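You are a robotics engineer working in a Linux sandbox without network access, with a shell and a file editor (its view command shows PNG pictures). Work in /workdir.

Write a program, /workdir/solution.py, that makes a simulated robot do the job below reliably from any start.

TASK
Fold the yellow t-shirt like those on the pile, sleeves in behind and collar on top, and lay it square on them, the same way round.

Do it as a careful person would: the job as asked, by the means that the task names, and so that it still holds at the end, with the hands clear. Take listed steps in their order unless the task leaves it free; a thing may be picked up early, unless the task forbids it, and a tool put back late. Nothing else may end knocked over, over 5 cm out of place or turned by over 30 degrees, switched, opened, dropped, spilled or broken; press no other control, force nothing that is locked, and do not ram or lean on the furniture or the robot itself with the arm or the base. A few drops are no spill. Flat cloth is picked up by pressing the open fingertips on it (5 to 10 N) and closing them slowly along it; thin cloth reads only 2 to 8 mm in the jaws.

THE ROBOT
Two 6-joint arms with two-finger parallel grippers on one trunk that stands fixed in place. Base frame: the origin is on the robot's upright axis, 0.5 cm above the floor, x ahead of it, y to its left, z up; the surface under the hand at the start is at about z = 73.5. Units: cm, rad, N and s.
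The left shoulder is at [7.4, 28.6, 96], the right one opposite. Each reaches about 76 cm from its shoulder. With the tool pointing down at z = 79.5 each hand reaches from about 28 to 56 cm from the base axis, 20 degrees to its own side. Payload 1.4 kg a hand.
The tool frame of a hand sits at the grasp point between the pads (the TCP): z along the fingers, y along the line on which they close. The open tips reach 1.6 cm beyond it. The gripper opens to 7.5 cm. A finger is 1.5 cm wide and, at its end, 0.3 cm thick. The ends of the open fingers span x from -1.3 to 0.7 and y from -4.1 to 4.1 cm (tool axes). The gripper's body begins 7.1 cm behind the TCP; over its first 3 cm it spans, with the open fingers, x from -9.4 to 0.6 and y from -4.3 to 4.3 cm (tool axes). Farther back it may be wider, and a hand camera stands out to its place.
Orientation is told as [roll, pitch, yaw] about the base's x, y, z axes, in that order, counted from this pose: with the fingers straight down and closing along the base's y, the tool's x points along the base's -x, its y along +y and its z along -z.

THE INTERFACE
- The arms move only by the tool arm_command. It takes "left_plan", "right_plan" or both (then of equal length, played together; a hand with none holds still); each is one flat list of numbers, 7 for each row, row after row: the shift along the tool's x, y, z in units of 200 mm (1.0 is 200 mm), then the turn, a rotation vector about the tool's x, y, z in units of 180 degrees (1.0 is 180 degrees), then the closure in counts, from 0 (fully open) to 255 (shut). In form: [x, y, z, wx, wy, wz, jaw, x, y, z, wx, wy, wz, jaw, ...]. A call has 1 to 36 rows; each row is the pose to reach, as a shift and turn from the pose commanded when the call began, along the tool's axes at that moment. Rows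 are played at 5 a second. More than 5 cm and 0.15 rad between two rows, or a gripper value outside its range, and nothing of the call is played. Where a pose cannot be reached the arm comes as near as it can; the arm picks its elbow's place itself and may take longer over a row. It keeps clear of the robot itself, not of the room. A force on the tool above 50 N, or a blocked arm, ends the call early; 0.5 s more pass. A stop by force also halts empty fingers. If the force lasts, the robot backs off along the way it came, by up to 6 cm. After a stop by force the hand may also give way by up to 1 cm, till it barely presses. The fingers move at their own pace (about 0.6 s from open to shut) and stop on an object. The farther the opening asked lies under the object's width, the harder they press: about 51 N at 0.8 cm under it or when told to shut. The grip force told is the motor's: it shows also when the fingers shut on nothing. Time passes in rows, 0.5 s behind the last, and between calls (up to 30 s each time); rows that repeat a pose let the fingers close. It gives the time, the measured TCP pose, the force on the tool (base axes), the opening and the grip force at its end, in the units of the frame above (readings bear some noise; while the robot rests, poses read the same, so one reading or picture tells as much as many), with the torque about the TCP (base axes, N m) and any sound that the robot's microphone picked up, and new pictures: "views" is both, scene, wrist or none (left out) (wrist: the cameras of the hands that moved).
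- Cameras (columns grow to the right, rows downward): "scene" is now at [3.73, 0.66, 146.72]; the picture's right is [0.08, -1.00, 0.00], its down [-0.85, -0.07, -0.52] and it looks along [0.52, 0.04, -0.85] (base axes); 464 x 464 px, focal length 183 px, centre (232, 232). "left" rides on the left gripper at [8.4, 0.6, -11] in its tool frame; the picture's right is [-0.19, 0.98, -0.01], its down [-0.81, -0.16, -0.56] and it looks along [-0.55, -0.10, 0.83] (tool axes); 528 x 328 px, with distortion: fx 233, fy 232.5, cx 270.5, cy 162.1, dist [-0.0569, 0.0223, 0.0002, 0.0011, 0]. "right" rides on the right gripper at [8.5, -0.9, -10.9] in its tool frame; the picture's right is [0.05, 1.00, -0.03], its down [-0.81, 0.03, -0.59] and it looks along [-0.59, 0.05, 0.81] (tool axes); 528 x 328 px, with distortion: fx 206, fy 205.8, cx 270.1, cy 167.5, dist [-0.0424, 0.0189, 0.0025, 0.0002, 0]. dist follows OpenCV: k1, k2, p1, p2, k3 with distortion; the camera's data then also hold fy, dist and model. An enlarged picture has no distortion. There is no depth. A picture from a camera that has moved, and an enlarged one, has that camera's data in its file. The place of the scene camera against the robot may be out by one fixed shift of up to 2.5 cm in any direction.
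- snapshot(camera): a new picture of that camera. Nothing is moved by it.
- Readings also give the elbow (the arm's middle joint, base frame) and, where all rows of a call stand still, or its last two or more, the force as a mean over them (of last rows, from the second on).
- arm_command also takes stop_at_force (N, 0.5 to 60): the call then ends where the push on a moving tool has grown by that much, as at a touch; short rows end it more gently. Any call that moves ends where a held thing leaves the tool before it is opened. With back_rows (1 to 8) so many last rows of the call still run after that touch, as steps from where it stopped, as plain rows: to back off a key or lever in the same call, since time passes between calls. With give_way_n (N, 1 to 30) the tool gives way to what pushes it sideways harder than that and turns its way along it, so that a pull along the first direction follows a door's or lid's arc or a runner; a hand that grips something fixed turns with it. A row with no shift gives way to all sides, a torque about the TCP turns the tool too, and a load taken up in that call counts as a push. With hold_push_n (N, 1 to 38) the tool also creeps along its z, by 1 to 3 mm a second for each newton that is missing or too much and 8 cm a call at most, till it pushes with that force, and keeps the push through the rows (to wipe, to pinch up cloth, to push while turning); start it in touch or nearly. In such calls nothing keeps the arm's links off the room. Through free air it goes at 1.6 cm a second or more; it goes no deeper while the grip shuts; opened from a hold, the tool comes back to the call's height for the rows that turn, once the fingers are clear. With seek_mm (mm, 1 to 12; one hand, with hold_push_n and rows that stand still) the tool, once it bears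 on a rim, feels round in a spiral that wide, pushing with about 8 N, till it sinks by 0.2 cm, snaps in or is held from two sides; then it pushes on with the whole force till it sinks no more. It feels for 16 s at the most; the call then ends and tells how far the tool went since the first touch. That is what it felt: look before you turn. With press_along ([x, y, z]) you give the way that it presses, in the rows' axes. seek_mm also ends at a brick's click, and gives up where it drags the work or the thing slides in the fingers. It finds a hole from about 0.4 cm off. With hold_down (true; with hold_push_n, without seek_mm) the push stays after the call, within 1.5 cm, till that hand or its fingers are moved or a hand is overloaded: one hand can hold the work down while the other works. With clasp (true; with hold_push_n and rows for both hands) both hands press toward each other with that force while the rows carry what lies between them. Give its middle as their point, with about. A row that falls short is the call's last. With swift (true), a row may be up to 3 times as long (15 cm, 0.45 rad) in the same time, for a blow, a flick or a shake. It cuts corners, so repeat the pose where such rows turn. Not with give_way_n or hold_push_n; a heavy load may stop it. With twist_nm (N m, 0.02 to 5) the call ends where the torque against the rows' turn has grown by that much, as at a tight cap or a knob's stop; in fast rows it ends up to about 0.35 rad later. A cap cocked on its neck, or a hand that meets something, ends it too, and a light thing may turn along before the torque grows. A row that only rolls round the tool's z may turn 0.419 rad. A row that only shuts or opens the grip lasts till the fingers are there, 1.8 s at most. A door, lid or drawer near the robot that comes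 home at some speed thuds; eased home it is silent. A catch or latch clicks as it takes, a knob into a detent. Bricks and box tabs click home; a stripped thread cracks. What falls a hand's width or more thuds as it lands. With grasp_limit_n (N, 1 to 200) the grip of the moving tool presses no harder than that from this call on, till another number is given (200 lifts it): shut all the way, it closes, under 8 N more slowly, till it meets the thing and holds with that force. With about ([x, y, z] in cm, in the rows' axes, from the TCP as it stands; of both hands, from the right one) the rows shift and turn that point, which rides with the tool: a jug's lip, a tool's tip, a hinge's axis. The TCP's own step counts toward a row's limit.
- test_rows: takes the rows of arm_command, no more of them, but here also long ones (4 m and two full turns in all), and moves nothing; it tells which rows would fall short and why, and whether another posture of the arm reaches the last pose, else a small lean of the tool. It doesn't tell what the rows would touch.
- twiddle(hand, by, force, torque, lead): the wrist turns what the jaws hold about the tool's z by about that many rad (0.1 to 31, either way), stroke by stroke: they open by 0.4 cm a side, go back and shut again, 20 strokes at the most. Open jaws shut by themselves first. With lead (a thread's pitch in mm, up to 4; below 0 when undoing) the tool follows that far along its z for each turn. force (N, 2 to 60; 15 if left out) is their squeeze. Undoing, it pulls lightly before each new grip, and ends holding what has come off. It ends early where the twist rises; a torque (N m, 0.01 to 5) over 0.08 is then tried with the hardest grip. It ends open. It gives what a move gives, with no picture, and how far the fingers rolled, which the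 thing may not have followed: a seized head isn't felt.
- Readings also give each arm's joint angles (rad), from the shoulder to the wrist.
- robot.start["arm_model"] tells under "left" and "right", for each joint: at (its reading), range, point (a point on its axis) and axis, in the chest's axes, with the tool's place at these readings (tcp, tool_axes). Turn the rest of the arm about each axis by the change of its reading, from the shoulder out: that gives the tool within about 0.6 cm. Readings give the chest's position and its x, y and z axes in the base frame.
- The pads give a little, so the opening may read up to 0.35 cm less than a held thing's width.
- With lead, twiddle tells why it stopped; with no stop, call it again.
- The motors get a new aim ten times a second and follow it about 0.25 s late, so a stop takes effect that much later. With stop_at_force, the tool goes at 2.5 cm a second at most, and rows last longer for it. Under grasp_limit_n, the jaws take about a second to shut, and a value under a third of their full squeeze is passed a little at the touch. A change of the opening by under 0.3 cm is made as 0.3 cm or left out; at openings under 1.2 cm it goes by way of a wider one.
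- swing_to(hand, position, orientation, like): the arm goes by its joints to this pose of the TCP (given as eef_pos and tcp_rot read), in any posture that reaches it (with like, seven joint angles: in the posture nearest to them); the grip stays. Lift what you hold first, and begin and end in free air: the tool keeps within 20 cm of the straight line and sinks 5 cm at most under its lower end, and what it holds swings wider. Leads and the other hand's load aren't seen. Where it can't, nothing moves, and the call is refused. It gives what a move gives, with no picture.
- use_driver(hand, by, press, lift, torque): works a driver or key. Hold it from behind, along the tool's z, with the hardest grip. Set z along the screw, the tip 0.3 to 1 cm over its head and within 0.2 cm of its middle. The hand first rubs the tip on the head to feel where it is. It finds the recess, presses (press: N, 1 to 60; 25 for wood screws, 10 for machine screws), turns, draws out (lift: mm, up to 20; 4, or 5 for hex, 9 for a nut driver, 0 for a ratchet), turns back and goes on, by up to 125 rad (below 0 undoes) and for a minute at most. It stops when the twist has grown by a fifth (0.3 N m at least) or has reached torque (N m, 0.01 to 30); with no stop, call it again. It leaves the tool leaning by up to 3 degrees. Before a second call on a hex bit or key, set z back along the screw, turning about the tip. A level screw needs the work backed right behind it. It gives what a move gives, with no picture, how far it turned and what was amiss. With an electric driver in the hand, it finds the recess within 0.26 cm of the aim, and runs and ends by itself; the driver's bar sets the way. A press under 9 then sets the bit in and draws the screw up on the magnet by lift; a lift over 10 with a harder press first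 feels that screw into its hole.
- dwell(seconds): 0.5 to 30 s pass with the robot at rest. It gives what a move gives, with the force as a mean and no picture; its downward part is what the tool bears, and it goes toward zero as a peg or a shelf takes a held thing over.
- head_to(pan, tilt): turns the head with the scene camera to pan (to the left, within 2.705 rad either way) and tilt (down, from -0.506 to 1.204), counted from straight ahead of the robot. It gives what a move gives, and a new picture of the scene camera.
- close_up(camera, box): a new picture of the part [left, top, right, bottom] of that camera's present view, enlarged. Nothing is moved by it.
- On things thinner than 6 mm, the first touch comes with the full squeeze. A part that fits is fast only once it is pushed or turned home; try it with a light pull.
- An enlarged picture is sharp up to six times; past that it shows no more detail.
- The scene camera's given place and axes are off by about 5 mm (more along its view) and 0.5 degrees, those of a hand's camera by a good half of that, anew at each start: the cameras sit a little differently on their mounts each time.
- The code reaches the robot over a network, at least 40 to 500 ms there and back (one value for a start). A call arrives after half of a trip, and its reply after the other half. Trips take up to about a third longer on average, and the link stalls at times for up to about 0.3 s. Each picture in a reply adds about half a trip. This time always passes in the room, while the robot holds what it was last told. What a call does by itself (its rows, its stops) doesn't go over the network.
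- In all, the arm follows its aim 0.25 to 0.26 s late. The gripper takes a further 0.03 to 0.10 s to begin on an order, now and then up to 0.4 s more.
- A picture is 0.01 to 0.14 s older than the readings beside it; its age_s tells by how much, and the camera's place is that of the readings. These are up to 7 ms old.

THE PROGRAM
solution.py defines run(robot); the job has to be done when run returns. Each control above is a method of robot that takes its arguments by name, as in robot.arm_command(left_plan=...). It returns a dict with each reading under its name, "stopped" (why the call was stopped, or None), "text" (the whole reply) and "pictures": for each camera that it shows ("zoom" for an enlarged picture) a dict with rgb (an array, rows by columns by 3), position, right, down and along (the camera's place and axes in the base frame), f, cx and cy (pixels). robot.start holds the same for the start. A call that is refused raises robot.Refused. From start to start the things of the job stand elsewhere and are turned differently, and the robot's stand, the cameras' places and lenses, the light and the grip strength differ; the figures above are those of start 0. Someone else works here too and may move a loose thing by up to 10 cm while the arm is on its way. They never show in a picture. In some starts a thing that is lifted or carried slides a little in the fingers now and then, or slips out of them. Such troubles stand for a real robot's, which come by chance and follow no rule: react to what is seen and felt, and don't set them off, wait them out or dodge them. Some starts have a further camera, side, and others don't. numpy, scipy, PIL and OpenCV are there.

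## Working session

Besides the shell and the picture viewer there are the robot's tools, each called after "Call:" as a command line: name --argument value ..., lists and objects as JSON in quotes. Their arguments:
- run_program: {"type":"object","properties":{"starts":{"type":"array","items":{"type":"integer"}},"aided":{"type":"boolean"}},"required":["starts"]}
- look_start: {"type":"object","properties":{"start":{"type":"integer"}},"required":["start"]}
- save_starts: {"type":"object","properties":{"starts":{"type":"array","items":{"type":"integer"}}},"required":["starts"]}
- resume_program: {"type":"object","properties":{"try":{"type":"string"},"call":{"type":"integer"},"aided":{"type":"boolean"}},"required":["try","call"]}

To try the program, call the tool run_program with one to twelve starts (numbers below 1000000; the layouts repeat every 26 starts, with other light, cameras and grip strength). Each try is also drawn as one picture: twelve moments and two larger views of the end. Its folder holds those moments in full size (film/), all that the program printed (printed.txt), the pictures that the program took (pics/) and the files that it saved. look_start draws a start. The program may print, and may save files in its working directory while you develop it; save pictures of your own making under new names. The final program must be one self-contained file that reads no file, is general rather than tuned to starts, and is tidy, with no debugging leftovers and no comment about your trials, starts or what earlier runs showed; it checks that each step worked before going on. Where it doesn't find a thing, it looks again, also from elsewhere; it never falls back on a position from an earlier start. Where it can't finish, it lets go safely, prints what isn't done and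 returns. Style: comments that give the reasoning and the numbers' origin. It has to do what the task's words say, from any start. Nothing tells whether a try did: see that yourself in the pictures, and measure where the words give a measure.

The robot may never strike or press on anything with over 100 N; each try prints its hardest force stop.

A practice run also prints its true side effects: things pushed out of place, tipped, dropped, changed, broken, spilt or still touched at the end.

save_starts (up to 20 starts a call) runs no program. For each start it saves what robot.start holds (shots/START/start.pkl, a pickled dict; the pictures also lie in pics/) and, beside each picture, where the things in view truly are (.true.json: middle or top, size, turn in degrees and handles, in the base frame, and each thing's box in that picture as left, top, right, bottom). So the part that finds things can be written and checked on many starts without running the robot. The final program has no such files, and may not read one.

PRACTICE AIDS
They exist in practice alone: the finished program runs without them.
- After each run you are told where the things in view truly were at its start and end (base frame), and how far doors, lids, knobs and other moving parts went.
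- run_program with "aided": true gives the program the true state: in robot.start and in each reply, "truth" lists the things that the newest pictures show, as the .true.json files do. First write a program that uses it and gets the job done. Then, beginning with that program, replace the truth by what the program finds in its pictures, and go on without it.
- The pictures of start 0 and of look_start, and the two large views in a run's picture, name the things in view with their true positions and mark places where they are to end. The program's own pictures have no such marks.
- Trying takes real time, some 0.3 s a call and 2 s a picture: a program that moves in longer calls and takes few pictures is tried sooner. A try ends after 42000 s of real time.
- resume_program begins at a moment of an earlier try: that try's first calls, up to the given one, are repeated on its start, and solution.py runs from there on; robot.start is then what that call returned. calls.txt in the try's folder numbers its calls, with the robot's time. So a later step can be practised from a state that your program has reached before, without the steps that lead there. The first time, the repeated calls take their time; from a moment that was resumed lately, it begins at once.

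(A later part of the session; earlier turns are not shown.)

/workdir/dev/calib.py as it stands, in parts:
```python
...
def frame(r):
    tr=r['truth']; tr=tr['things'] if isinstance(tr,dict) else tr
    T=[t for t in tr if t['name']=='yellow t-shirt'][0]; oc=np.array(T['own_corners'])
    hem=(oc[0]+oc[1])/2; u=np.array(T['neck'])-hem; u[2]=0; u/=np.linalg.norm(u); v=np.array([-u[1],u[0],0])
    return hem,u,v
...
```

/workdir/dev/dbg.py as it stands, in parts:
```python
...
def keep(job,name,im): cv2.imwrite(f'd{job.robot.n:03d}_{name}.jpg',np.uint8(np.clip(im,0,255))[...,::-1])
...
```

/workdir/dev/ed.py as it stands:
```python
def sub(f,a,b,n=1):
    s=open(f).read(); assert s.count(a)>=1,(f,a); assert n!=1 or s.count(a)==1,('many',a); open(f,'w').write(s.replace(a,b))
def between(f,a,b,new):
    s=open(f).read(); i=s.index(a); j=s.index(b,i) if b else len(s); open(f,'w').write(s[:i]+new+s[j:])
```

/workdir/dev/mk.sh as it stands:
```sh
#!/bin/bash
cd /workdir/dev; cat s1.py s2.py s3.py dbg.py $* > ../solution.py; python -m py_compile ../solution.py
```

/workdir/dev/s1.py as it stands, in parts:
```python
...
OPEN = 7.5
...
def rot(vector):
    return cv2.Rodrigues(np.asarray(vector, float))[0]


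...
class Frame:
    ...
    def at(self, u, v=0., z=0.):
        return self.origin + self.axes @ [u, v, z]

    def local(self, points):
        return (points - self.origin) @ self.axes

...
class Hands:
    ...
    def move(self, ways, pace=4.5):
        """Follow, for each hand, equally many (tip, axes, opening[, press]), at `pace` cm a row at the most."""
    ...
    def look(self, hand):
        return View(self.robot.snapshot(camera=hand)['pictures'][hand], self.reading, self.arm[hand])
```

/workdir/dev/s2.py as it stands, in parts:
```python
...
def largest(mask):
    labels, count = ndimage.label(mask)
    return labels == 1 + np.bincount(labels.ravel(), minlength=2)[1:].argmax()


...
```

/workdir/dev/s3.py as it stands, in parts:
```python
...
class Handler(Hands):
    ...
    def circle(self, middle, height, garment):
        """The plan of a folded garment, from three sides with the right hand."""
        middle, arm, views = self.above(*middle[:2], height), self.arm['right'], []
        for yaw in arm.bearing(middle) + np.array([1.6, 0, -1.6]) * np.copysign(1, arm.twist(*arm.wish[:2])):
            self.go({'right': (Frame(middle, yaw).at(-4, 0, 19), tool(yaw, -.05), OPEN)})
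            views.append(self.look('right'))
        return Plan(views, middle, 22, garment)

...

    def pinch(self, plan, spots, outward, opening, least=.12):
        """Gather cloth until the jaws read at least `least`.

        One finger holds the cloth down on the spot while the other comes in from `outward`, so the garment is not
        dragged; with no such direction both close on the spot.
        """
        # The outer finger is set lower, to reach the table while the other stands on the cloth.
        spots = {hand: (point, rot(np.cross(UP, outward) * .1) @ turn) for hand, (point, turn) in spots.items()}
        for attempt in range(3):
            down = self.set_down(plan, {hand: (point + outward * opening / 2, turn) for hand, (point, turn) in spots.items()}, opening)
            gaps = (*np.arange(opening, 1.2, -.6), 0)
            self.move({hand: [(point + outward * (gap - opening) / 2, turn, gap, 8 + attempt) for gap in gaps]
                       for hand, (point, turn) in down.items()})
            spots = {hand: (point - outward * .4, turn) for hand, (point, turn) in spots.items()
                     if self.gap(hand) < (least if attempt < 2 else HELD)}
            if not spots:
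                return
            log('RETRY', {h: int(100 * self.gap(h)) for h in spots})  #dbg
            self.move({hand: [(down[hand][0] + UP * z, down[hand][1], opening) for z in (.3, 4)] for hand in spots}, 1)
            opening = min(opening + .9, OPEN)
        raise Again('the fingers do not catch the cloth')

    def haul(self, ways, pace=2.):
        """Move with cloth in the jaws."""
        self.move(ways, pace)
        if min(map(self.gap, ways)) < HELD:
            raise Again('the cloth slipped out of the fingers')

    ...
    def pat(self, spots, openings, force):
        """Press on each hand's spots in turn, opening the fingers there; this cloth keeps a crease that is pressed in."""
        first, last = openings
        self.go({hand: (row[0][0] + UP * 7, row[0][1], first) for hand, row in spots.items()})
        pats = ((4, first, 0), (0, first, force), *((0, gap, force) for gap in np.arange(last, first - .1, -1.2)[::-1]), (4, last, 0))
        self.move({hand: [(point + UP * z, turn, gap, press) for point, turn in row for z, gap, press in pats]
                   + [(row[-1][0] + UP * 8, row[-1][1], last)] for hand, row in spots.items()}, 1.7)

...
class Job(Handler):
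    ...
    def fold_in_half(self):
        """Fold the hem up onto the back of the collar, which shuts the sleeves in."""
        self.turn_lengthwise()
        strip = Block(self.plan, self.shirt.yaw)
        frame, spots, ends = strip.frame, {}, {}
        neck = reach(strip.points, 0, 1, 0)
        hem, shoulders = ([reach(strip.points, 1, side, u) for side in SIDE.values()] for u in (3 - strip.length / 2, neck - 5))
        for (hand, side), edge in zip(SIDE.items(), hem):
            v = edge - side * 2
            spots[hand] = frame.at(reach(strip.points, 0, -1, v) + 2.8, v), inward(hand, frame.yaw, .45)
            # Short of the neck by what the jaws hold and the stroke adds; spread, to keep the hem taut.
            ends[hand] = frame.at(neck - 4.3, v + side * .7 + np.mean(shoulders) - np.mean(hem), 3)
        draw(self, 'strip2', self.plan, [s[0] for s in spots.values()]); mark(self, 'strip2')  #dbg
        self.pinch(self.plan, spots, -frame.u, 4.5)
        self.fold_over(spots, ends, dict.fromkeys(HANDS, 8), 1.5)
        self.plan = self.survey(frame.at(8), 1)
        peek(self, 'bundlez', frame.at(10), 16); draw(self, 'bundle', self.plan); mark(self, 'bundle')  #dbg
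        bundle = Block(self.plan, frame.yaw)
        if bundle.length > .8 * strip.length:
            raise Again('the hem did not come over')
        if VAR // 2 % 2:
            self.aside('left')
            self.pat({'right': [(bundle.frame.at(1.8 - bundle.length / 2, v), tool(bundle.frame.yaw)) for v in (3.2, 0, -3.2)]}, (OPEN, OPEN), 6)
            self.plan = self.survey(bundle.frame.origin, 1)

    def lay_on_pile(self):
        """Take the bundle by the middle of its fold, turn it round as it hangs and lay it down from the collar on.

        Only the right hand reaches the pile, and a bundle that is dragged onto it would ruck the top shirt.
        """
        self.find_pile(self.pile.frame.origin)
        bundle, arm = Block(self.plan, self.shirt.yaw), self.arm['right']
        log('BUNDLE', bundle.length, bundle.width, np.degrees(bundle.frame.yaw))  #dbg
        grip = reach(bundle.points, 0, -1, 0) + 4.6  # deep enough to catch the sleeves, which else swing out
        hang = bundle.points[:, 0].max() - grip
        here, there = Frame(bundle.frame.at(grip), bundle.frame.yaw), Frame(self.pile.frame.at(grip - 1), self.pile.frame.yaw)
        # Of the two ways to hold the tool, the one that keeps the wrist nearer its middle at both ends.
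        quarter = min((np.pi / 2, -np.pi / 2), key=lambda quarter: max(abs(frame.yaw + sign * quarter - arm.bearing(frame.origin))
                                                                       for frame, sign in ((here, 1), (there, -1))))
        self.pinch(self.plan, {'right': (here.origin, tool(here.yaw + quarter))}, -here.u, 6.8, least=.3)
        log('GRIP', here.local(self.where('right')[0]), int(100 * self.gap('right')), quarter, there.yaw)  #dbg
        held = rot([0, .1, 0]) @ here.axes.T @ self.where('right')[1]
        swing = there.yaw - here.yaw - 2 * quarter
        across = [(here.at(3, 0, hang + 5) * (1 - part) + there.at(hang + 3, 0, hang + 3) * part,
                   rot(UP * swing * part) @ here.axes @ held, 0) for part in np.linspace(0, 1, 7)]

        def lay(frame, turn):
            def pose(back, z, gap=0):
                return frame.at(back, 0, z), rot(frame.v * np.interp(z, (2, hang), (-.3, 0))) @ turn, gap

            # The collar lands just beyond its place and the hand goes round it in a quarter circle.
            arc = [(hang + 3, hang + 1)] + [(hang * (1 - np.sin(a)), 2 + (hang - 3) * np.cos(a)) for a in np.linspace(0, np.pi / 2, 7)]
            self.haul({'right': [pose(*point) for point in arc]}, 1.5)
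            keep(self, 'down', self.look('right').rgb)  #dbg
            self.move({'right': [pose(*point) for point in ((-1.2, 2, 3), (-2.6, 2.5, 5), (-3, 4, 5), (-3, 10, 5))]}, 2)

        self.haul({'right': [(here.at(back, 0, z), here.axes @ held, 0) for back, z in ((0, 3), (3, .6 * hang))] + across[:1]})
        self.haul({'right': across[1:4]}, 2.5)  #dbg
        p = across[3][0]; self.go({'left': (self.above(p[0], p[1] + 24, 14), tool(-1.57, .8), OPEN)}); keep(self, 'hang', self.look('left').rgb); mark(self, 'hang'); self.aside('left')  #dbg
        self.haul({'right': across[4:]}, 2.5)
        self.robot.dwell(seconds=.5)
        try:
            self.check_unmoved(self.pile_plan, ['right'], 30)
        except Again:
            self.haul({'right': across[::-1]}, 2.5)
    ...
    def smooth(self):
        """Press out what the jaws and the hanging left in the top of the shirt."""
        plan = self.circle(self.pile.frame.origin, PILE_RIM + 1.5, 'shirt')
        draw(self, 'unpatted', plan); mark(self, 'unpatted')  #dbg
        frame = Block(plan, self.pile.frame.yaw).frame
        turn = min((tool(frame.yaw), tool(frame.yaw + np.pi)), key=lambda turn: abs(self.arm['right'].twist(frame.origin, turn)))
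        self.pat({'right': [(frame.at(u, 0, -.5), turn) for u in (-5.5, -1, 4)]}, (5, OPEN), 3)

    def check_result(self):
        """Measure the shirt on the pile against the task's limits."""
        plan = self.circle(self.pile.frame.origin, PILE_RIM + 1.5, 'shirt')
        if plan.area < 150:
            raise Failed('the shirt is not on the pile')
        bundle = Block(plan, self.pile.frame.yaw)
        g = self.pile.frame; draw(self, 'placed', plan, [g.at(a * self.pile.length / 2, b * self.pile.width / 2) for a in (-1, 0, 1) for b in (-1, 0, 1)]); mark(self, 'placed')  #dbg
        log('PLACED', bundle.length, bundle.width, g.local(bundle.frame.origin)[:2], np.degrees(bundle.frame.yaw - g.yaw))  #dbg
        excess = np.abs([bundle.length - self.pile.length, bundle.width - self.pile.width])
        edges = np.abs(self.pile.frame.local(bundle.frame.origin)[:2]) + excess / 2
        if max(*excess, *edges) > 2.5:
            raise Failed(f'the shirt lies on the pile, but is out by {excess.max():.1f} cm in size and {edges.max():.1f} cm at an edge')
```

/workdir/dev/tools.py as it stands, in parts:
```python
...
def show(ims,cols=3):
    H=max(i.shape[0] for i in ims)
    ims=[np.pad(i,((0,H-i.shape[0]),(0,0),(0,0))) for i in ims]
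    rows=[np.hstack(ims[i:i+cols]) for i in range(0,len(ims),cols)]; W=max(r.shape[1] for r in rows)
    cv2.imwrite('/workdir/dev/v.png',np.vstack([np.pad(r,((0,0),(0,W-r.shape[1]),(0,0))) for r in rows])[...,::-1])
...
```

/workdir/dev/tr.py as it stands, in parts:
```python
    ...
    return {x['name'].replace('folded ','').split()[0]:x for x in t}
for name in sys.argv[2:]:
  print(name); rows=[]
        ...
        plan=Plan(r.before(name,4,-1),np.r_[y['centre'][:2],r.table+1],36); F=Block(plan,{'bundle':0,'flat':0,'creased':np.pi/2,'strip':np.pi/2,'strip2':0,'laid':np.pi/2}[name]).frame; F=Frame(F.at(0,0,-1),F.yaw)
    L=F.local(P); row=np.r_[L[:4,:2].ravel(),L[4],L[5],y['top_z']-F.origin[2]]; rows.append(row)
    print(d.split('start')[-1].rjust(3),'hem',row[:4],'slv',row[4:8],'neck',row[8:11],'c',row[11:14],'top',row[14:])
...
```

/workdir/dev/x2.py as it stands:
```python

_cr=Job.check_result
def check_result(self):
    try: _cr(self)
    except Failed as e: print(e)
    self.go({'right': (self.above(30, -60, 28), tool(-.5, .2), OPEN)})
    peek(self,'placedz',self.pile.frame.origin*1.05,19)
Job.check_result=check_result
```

View /workdir/dev/v.png

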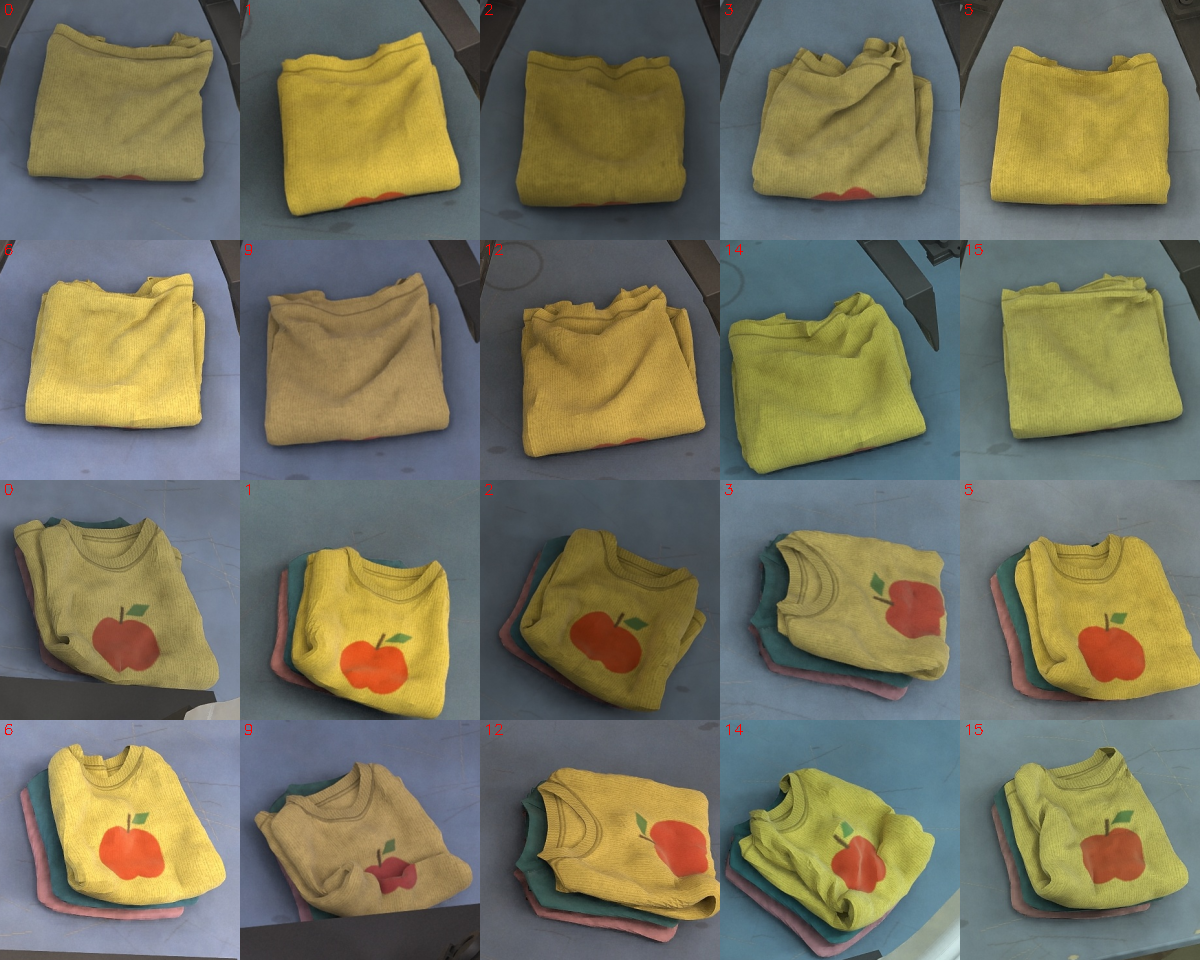

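```bash
cd /workdir/dev; python - <<'E'
from replay import *
ims=[]
S=(0,1,2,3,5,6,9,12,14,15)
for s in S:
    im=cv2.imread(glob.glob(f'/workdir/runs/024_start{s}/d*_hang.jpg')[0])[::-1,::-1,::-1]; m=largest(im[...,1].astype(int)-im[...,2]>35); r,c=np.int32(ndimage.center_of_mass(m)); im=np.pad(im,((100,100),(100,100),(0,0)))[r:r+200,c:c+200].copy(); im=cv2.resize(im,(220,220)); cv2.putText(im,str(s),(3,14),0,.5,(255,0,0),1); ims.append(im)
for s in S:
    im=cv2.imread(glob.glob(f'/workdir/runs/024_start{s}/d*_placed.jpg')[0])[37:257,37:257,::-1].copy(); ims.append(im)
show(ims,5)
E
```

```text
(no output)
```

View /workdir/dev/v.png

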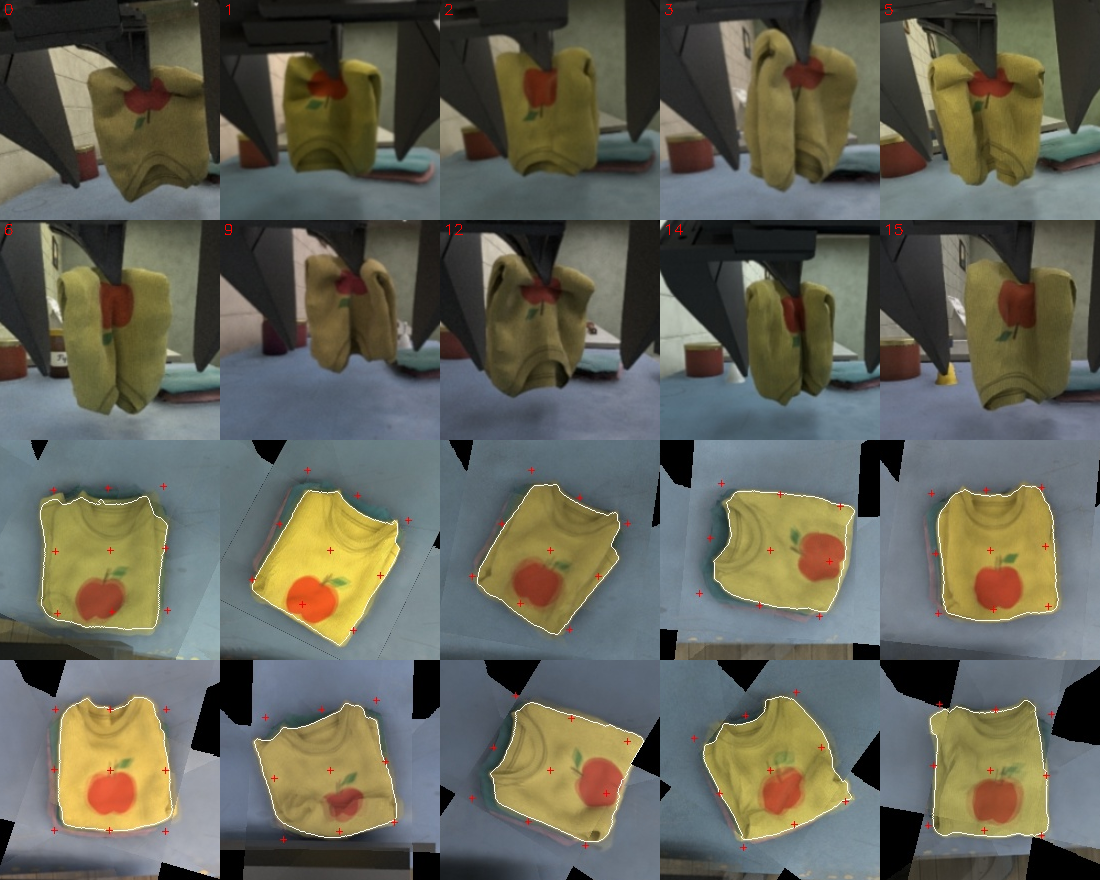

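```bash
cd /workdir/dev; python - <<'E'
from replay import *
ims=[]
S=(0,1,3,6,9,14)
for s in S:
    im=cv2.imread(glob.glob(f'/workdir/runs/024_start{s}/d*_down.jpg')[0])[...,::-1]; im=cv2.resize(im,(352,219),interpolation=cv2.INTER_AREA); cv2.putText(im,str(s),(3,14),0,.5,(255,0,0),1); ims.append(im)
show(ims,3)
E
for s in 1 2; do grep -B4 -m1 RETRY ../runs/024_start$s/log.txt | grep -v change | cut -c1-200; done
```

```text
90 pinch/set_down [465s t=154.6]  |l [31.4 12.   0.9] lean13 lev6 F[ 0.9  1.2 10.6] o4.18 |r [ 39.3 -14.9   0.4] lean13 lev-5 F[-0.2 -1.   8.7] o4.17 
91 fold_second_side/pinch [497s t=157.3]  |l [31.9 12.3  0.8] lean12 lev3 F[-3.4  0.4  8.6] o0.0 |r [ 40.2 -14.9   0.2] lean12 lev-4 F[-2.6 -0.8  9.1] o0.24 
RETRY {'left': 0}
90 pinch/set_down [433s t=129.9]  |l [32.7 14.   1.1] lean13 lev6 F[-0.4  0.9 14.5] o4.18 |r [ 37.6 -13.1  -0. ] lean12 lev-5 F[-1.3 -1.   8.1] o4.18 
91 fold_second_side/pinch [463s t=132.3]  |l [32.9 14.3  0.9] lean11 lev3 F[-2.5 -0.6 11.2] o0.0 |r [ 38.8 -13.2  -0.1] lean11 lev-4 F[-3.8  0.1  8.7] o0.25 
RETRY {'left': 0}
```

View /workdir/dev/v.png

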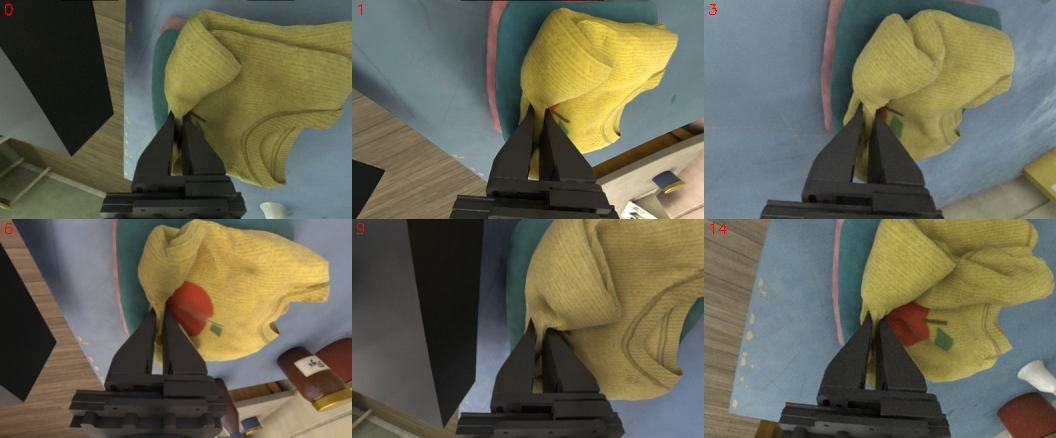

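```bash
cd /workdir/dev; cp s3.py old/s3_024.py; python - <<'E'
from ed import *
sub('s3.py',"opening, least=.12):","opening, least=.12, thickness=0.):")
sub('s3.py',"outward) * .1) @ turn)","outward) * thickness / opening) @ turn)")
sub('s3.py',"-frame.u, 4.5)","-frame.u, 4.5, thickness=.4)")
sub('s3.py',"-here.u, 6.8, least=.3)","-here.u, [5.4, 6.4][VAR % 2], least=.25, thickness=.6)")
sub('s3.py',"0, -1, 0) + 4.6  #","0, -1, 0) + [3.2, 4.2][VAR % 2]  #")
sub('s3.py',"at(grip - 1)","at(grip - .3)")
sub('s3.py',"        if VAR // 2 % 2:\n","        if True:\n")
between('s3.py',"            def pose(back, z, gap=0):","        self.haul({'right': [(here.at(back","""            def pose(back, z, gap=0):
                return frame.at(back, 0, z), rot(frame.v * np.interp(back, (2, hang), (-.6, 0))) @ turn, gap

            # The collar lands just beyond its place and the hand goes round it in a quarter circle.
            arc = [(hang + 3, hang + 1)] + [(hang * (1 - np.sin(a)), 2 + (hang - 3) * np.cos(a)) for a in np.linspace(0, [1.57, 1.28][VAR // 2 % 2], 7)]
            self.haul({'right': [pose(*point) for point in arc]}, 1.5)
            keep(self, 'down', self.look('right').rgb)  #dbg
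            back, z = arc[-1]
            self.move({'right': [pose(*point) for point in ((back - .5, z, 3), (-3, z + .5, 5), (-4.5, z + 2, 5), (-4.5, 11, 5))]}, 2)

""")
between('s3.py',"        self.pat({'right': [(frame.at(u, 0, -.5)","    def check_result","""        self.pat({'right': [(frame.at(u, v, -.5), turn) for u, v in ((4, 0), (-1, 0), (-6, 0), (-6.5, 2.7), (-2, 2.7), (-2, -2.7), (-6.5, -2.7))]}, (5, OPEN), 3)

""")
sub('tr.py',"y['top_z']-F.origin[2]]; rows","y['top_z']-F.origin[2],ext(y,F)-ext(T['teal'],F) if 'p' in name and 'strip' not in name else []]; rows")
sub('tr.py',"for name in sys.argv[2:]:","def ext(x,F):\n    c=F.local(np.array(x['corners']))[:,:2]; return np.r_[c[:,0].min(),c[:,0].max(),c[:,1].min(),c[:,1].max()]\nfor name in sys.argv[2:]:")
E
./mk.sh x2.py
```

```text
(no output)
```

Call:
run_program --starts '[0,1,2,3,5,6,8,9,11,12,14,15]' --aided true

```text
start 0: the program ran to its end; ended at 356 s after 197 calls; force stops 0; side effects: none; picture: runs/025_start0/film.png
truly, at the start (base frame, cm): yellow t-shirt middle [49.4, -4.1, 73.7], its own corners (two of the hem, then the upper outer ends) [[29.2, 11.4, 73.6], [28.6, -18.7, 73.7], [59.1, -27.3, 73.8], [60.0, 18.7, 73.8]], the middle of its top edge [67.4, -4.4, 73.6], 100% lying open; folded teal t-shirt middle [29.6, -41.2, 76.4]; folded pink t-shirt middle [29.0, -40.7, 74.4]
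truly, at the end (base frame, cm): yellow t-shirt middle [28.3, -41.2, 77.7], its own corners (two of the hem, then the upper outer ends) [[38.2, -31.8, 76.6], [34.9, -50.0, 78.1], [27.7, -36.9, 77.6], [32.4, -46.0, 78.1]], the middle of its top edge [38.7, -43.5, 77.5], 30% lying open; folded teal t-shirt middle [29.5, -41.3, 75.9]; folded pink t-shirt middle [29.0, -40.7, 74.2]; table bell middle [50.6, -66.4, 78.4], turned 57.0 degrees

start 1: the program ran to its end; ended at 385 s after 197 calls; force stops 0; side effects: none; picture: runs/025_start1/film.png
truly, at the start (base frame, cm): yellow t-shirt middle [45.6, -3.5, 73.3], its own corners (two of the hem, then the upper outer ends) [[27.1, 13.9, 73.3], [23.5, -16.0, 73.3], [52.9, -27.6, 73.4], [58.4, 18.1, 73.4]], the middle of its top edge [63.5, -5.7, 73.3], 100% lying open; folded teal t-shirt middle [36.0, -47.8, 76.0]; folded pink t-shirt middle [35.7, -47.0, 74.0]
truly, at the end (base frame, cm): yellow t-shirt middle [35.3, -47.7, 77.5], its own corners (two of the hem, then the upper outer ends) [[47.2, -46.2, 77.5], [41.1, -55.0, 77.4], [37.6, -42.3, 77.2], [35.9, -53.2, 77.8]], the middle of its top edge [44.7, -52.5, 77.1], 28% lying open; folded teal t-shirt middle [35.9, -47.8, 75.6]; folded pink t-shirt middle [35.7, -47.0, 73.9]

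start 2: the program ran to its end; ended at 328 s after 197 calls; force stops 0; side effects: none; picture: runs/025_start2/film.png
truly, at the start (base frame, cm): yellow t-shirt middle [47.0, -2.8, 74.0], its own corners (two of the hem, then the upper outer ends) [[29.4, 15.5, 73.9], [24.3, -14.2, 74.0], [53.1, -27.2, 74.0], [60.8, 18.2, 74.0]], the middle of its top edge [64.8, -5.8, 73.9], 100% lying open; folded teal t-shirt middle [36.2, -37.6, 76.7]; folded pink t-shirt middle [36.0, -36.8, 74.7]
truly, at the end (base frame, cm): yellow t-shirt middle [34.5, -37.5, 78.3], its own corners (two of the hem, then the upper outer ends) [[47.2, -36.6, 78.8], [41.2, -45.3, 78.3], [36.8, -33.0, 78.1], [34.3, -42.8, 78.5]], the middle of its top edge [43.2, -42.5, 78.1], 28% lying open; folded teal t-shirt middle [36.1, -37.6, 76.4]; folded pink t-shirt middle [35.9, -36.8, 74.6]

start 3: the program ran to its end; ended at 292 s after 197 calls; force stops 0; side effects: none; picture: runs/025_start3/film.png
truly, at the start (base frame, cm): yellow t-shirt middle [46.9, 0.1, 74.3], its own corners (two of the hem, then the upper outer ends) [[25.7, 14.1, 74.2], [27.3, -16.0, 74.3], [58.2, -22.3, 74.4], [55.8, 23.6, 74.4]], the middle of its top edge [64.9, 1.1, 74.2], 100% lying open; table bell middle [30.4, 43.4, 79.0], turned 31.0 degrees; folded teal t-shirt middle [33.7, -35.5, 77.0]; folded pink t-shirt middle [33.0, -36.0, 75.0]
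truly, at the end (base frame, cm): yellow t-shirt middle [33.9, -35.4, 78.3], its own corners (two of the hem, then the upper outer ends) [[33.0, -25.5, 78.8], [37.8, -30.8, 77.9], [31.4, -34.1, 78.7], [38.4, -33.0, 78.7]], the middle of its top edge [36.7, -26.3, 78.6], 26% lying open; folded teal t-shirt middle [33.5, -35.5, 76.4]; folded pink t-shirt middle [32.9, -36.0, 74.8]; table bell middle [30.4, 43.4, 79.0], turned 31.0 degrees

start 5: the program ran to its end; ended at 374 s after 197 calls; force stops 0; side effects: none; picture: runs/025_start5/film.png
truly, at the start (base frame, cm): yellow t-shirt middle [43.2, 2.6, 74.0], its own corners (two of the hem, then the upper outer ends) [[24.4, 19.8, 74.0], [21.2, -10.1, 74.0], [50.7, -21.4, 74.1], [55.7, 24.4, 74.1]], the middle of its top edge [61.1, 0.6, 74.0], 100% lying open; folded teal t-shirt middle [33.1, -34.7, 76.7]; folded pink t-shirt middle [32.5, -34.2, 74.7]; table bell middle [32.7, 43.9, 78.7], turned -160.0 degrees
truly, at the end (base frame, cm): yellow t-shirt middle [32.3, -35.1, 77.9], its own corners (two of the hem, then the upper outer ends) [[40.5, -29.0, 78.6], [40.9, -36.3, 77.9], [33.0, -31.0, 78.4], [35.7, -40.7, 78.8]], the middle of its top edge [42.7, -34.3, 78.2], 25% lying open; folded teal t-shirt middle [33.0, -34.7, 76.1]; folded pink t-shirt middle [32.4, -34.2, 74.5]; table bell middle [32.7, 43.9, 78.7], turned -160.0 degrees; tin pail middle [60.4, -60.2, 81.3], turned -78.0 degrees

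start 6: the program ran to its end; ended at 300 s after 197 calls; force stops 0; side effects: none; picture: runs/025_start6/film.png
truly, at the start (base frame, cm): yellow t-shirt middle [40.0, 2.7, 75.0], its own corners (two of the hem, then the upper outer ends) [[17.9, 15.2, 75.0], [21.5, -14.7, 75.0], [52.8, -19.0, 75.1], [47.3, 26.7, 75.1]], the middle of its top edge [57.9, 4.8, 74.9], 100% lying open; folded teal t-shirt middle [33.0, -38.6, 77.7]; folded pink t-shirt middle [32.4, -38.1, 75.7]
truly, at the end (base frame, cm): yellow t-shirt middle [33.6, -39.7, 78.9], its own corners (two of the hem, then the upper outer ends) [[44.3, -32.5, 78.3], [41.8, -43.3, 78.8], [32.9, -34.4, 78.8], [35.5, -43.5, 79.1]], the middle of its top edge [43.3, -39.8, 78.3], 27% lying open; folded teal t-shirt middle [33.0, -38.7, 77.2]; folded pink t-shirt middle [32.4, -38.1, 75.6]; bluing bottle middle [43.7, -66.0, 81.8], turned 72.0 degrees; canning jar middle [62.7, -57.1, 81.1], turned -168.0 degrees; starch packet middle [68.4, 51.8, 83.8], turned -70.0 degrees

start 8: the program ran to its end; ended at 385 s after 197 calls; force stops 0; side effects: none; picture: runs/025_start8/film.png
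truly, at the start (base frame, cm): yellow t-shirt middle [42.4, -10.3, 73.5], its own corners (two of the hem, then the upper outer ends) [[21.3, 3.9, 73.5], [22.7, -26.2, 73.5], [53.6, -32.8, 73.6], [51.5, 13.2, 73.6]], the middle of its top edge [60.4, -9.5, 73.5], 100% lying open; folded teal t-shirt middle [24.2, -54.4, 76.2]; folded pink t-shirt middle [24.1, -53.6, 74.3]
truly, at the end (base frame, cm): yellow t-shirt middle [24.9, -54.1, 77.6], its own corners (two of the hem, then the upper outer ends) [[37.7, -54.0, 75.0], [25.1, -67.3, 77.3], [28.1, -50.9, 77.1], [24.4, -58.8, 77.9]], the middle of its top edge [31.6, -61.5, 77.0], 31% lying open; folded teal t-shirt middle [24.5, -54.0, 75.8]; folded pink t-shirt middle [24.3, -53.3, 74.1]
the shirt lies on the pile, but is out by 2.5 cm in size and 2.2 cm at an edge

start 9: the program ran to its end; ended at 377 s after 197 calls; force stops 0; side effects: none; picture: runs/025_start9/film.png
truly, at the start (base frame, cm): yellow t-shirt middle [45.2, 1.1, 73.8], its own corners (two of the hem, then the upper outer ends) [[31.0, 22.2, 73.8], [20.8, -6.1, 73.8], [46.9, -24.0, 73.9], [62.5, 19.3, 73.9]], the middle of its top edge [62.2, -5.0, 73.8], 100% lying open; folded teal t-shirt middle [27.6, -31.0, 76.5]; folded pink t-shirt middle [26.9, -30.6, 74.6]
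truly, at the end (base frame, cm): yellow t-shirt middle [26.7, -32.2, 77.9], its own corners (two of the hem, then the upper outer ends) [[33.5, -20.0, 78.2], [35.1, -37.5, 77.8], [28.2, -26.4, 77.6], [29.8, -35.6, 78.6]], the middle of its top edge [37.6, -31.5, 77.7], 31% lying open; folded teal t-shirt middle [27.6, -31.4, 76.1]; folded pink t-shirt middle [26.8, -30.7, 74.4]; table bell middle [27.0, -59.7, 78.5], turned -37.0 degrees

start 11: the program ran to its end; ended at 335 s after 197 calls; force stops 0; side effects: none; picture: runs/025_start11/film.png
truly, at the start (base frame, cm): yellow t-shirt middle [44.3, 5.1, 74.2], its own corners (two of the hem, then the upper outer ends) [[21.2, 15.7, 74.2], [27.3, -13.8, 74.3], [58.9, -15.4, 74.3], [49.6, 29.7, 74.3]], the middle of its top edge [62.0, 8.7, 74.2], 100% lying open; folded teal t-shirt middle [34.4, -43.3, 76.9]; folded pink t-shirt middle [34.0, -42.5, 75.0]; detergent jug middle [50.8, 54.3, 86.0], turned -97.0 degrees
truly, at the end (base frame, cm): yellow t-shirt middle [33.7, -44.0, 78.3], its own corners (two of the hem, then the upper outer ends) [[45.2, -43.3, 78.5], [40.8, -49.1, 78.3], [35.1, -39.7, 77.8], [34.6, -49.7, 78.9]], the middle of its top edge [43.0, -48.4, 78.8], 27% lying open; folded teal t-shirt middle [34.3, -43.3, 76.4]; folded pink t-shirt middle [34.0, -42.5, 74.8]; detergent jug middle [50.8, 54.3, 86.0], turned -97.0 degrees

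start 12: the program ran to its end; ended at 322 s after 197 calls; force stops 0; side effects: none; picture: runs/025_start12/film.png
truly, at the start (base frame, cm): yellow t-shirt middle [44.1, -6.3, 74.3], its own corners (two of the hem, then the upper outer ends) [[26.1, 11.7, 74.2], [21.6, -18.1, 74.3], [50.6, -30.6, 74.3], [57.6, 15.0, 74.3]], the middle of its top edge [61.9, -9.0, 74.2], 100% lying open; folded teal t-shirt middle [33.4, -44.9, 76.9]; folded pink t-shirt middle [32.7, -45.3, 75.0]; descaler canister middle [47.1, 37.6, 80.0], turned 19.0 degrees
truly, at the end (base frame, cm): yellow t-shirt middle [32.2, -47.0, 78.1], its own corners (two of the hem, then the upper outer ends) [[31.7, -35.8, 78.8], [41.4, -41.7, 78.2], [26.4, -46.3, 77.7], [37.4, -45.8, 79.3]], the middle of its top edge [36.7, -37.7, 78.1], 26% lying open; folded teal t-shirt middle [33.3, -45.0, 76.4]; descaler canister middle [47.1, 37.6, 80.0], turned 19.0 degrees; folded pink t-shirt middle [32.6, -45.3, 74.8]

start 14: the program ran to its end; ended at 325 s after 197 calls; force stops 0; side effects: none; picture: runs/025_start14/film.png
truly, at the start (base frame, cm): yellow t-shirt middle [43.0, -7.6, 74.1], its own corners (two of the hem, then the upper outer ends) [[23.9, 9.1, 74.0], [21.4, -20.9, 74.1], [51.2, -31.3, 74.1], [55.0, 14.5, 74.1]], the middle of its top edge [61.0, -9.1, 74.0], 100% lying open; folded teal t-shirt middle [31.4, -48.7, 76.7]; folded pink t-shirt middle [30.6, -48.5, 74.8]; detergent jug middle [43.7, 39.9, 85.8], turned 159.0 degrees
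truly, at the end (base frame, cm): yellow t-shirt middle [31.1, -49.2, 78.1], its own corners (two of the hem, then the upper outer ends) [[34.8, -37.9, 78.8], [39.6, -46.5, 78.2], [30.3, -44.5, 77.9], [36.9, -52.6, 79.1]], the middle of its top edge [41.0, -45.9, 77.6], 27% lying open; detergent jug middle [43.7, 39.9, 85.8], turned 159.0 degrees; folded teal t-shirt middle [31.3, -48.9, 76.3]; folded pink t-shirt middle [30.6, -48.5, 74.6]; table bell middle [64.2, -51.3, 78.7], turned 75.0 degrees

start 15: the program ran to its end; ended at 377 s after 197 calls; force stops 0; side effects: none; picture: runs/025_start15/film.png
truly, at the start (base frame, cm): yellow t-shirt middle [48.7, -4.6, 74.1], its own corners (two of the hem, then the upper outer ends) [[25.8, 6.3, 74.1], [31.5, -23.3, 74.1], [63.1, -25.2, 74.2], [54.2, 20.0, 74.2]], the middle of its top edge [66.4, -1.1, 74.0], 100% lying open; folded teal t-shirt middle [37.0, -36.8, 76.8]; folded pink t-shirt middle [36.4, -36.2, 74.8]
truly, at the end (base frame, cm): yellow t-shirt middle [36.0, -36.7, 78.2], its own corners (two of the hem, then the upper outer ends) [[45.6, -30.7, 78.8], [46.5, -41.5, 78.5], [34.2, -30.4, 78.1], [39.1, -40.9, 78.6]], the middle of its top edge [46.0, -36.7, 77.9], 27% lying open; folded teal t-shirt middle [36.9, -37.0, 76.3]; folded pink t-shirt middle [36.4, -36.2, 74.7]; table bell middle [67.9, -45.3, 78.8], turned 81.0 degrees
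```

```bash
cd /workdir/dev; wc -l s1.py s2.py s3.py dbg.py x2.py; ls /workdir
```

```text
  250 s1.py
  250 s2.py
  378 s3.py
   55 dbg.py
    8 x2.py
  941 total
__pycache__
dev
pics
runs
shots
solution.py
start0
```

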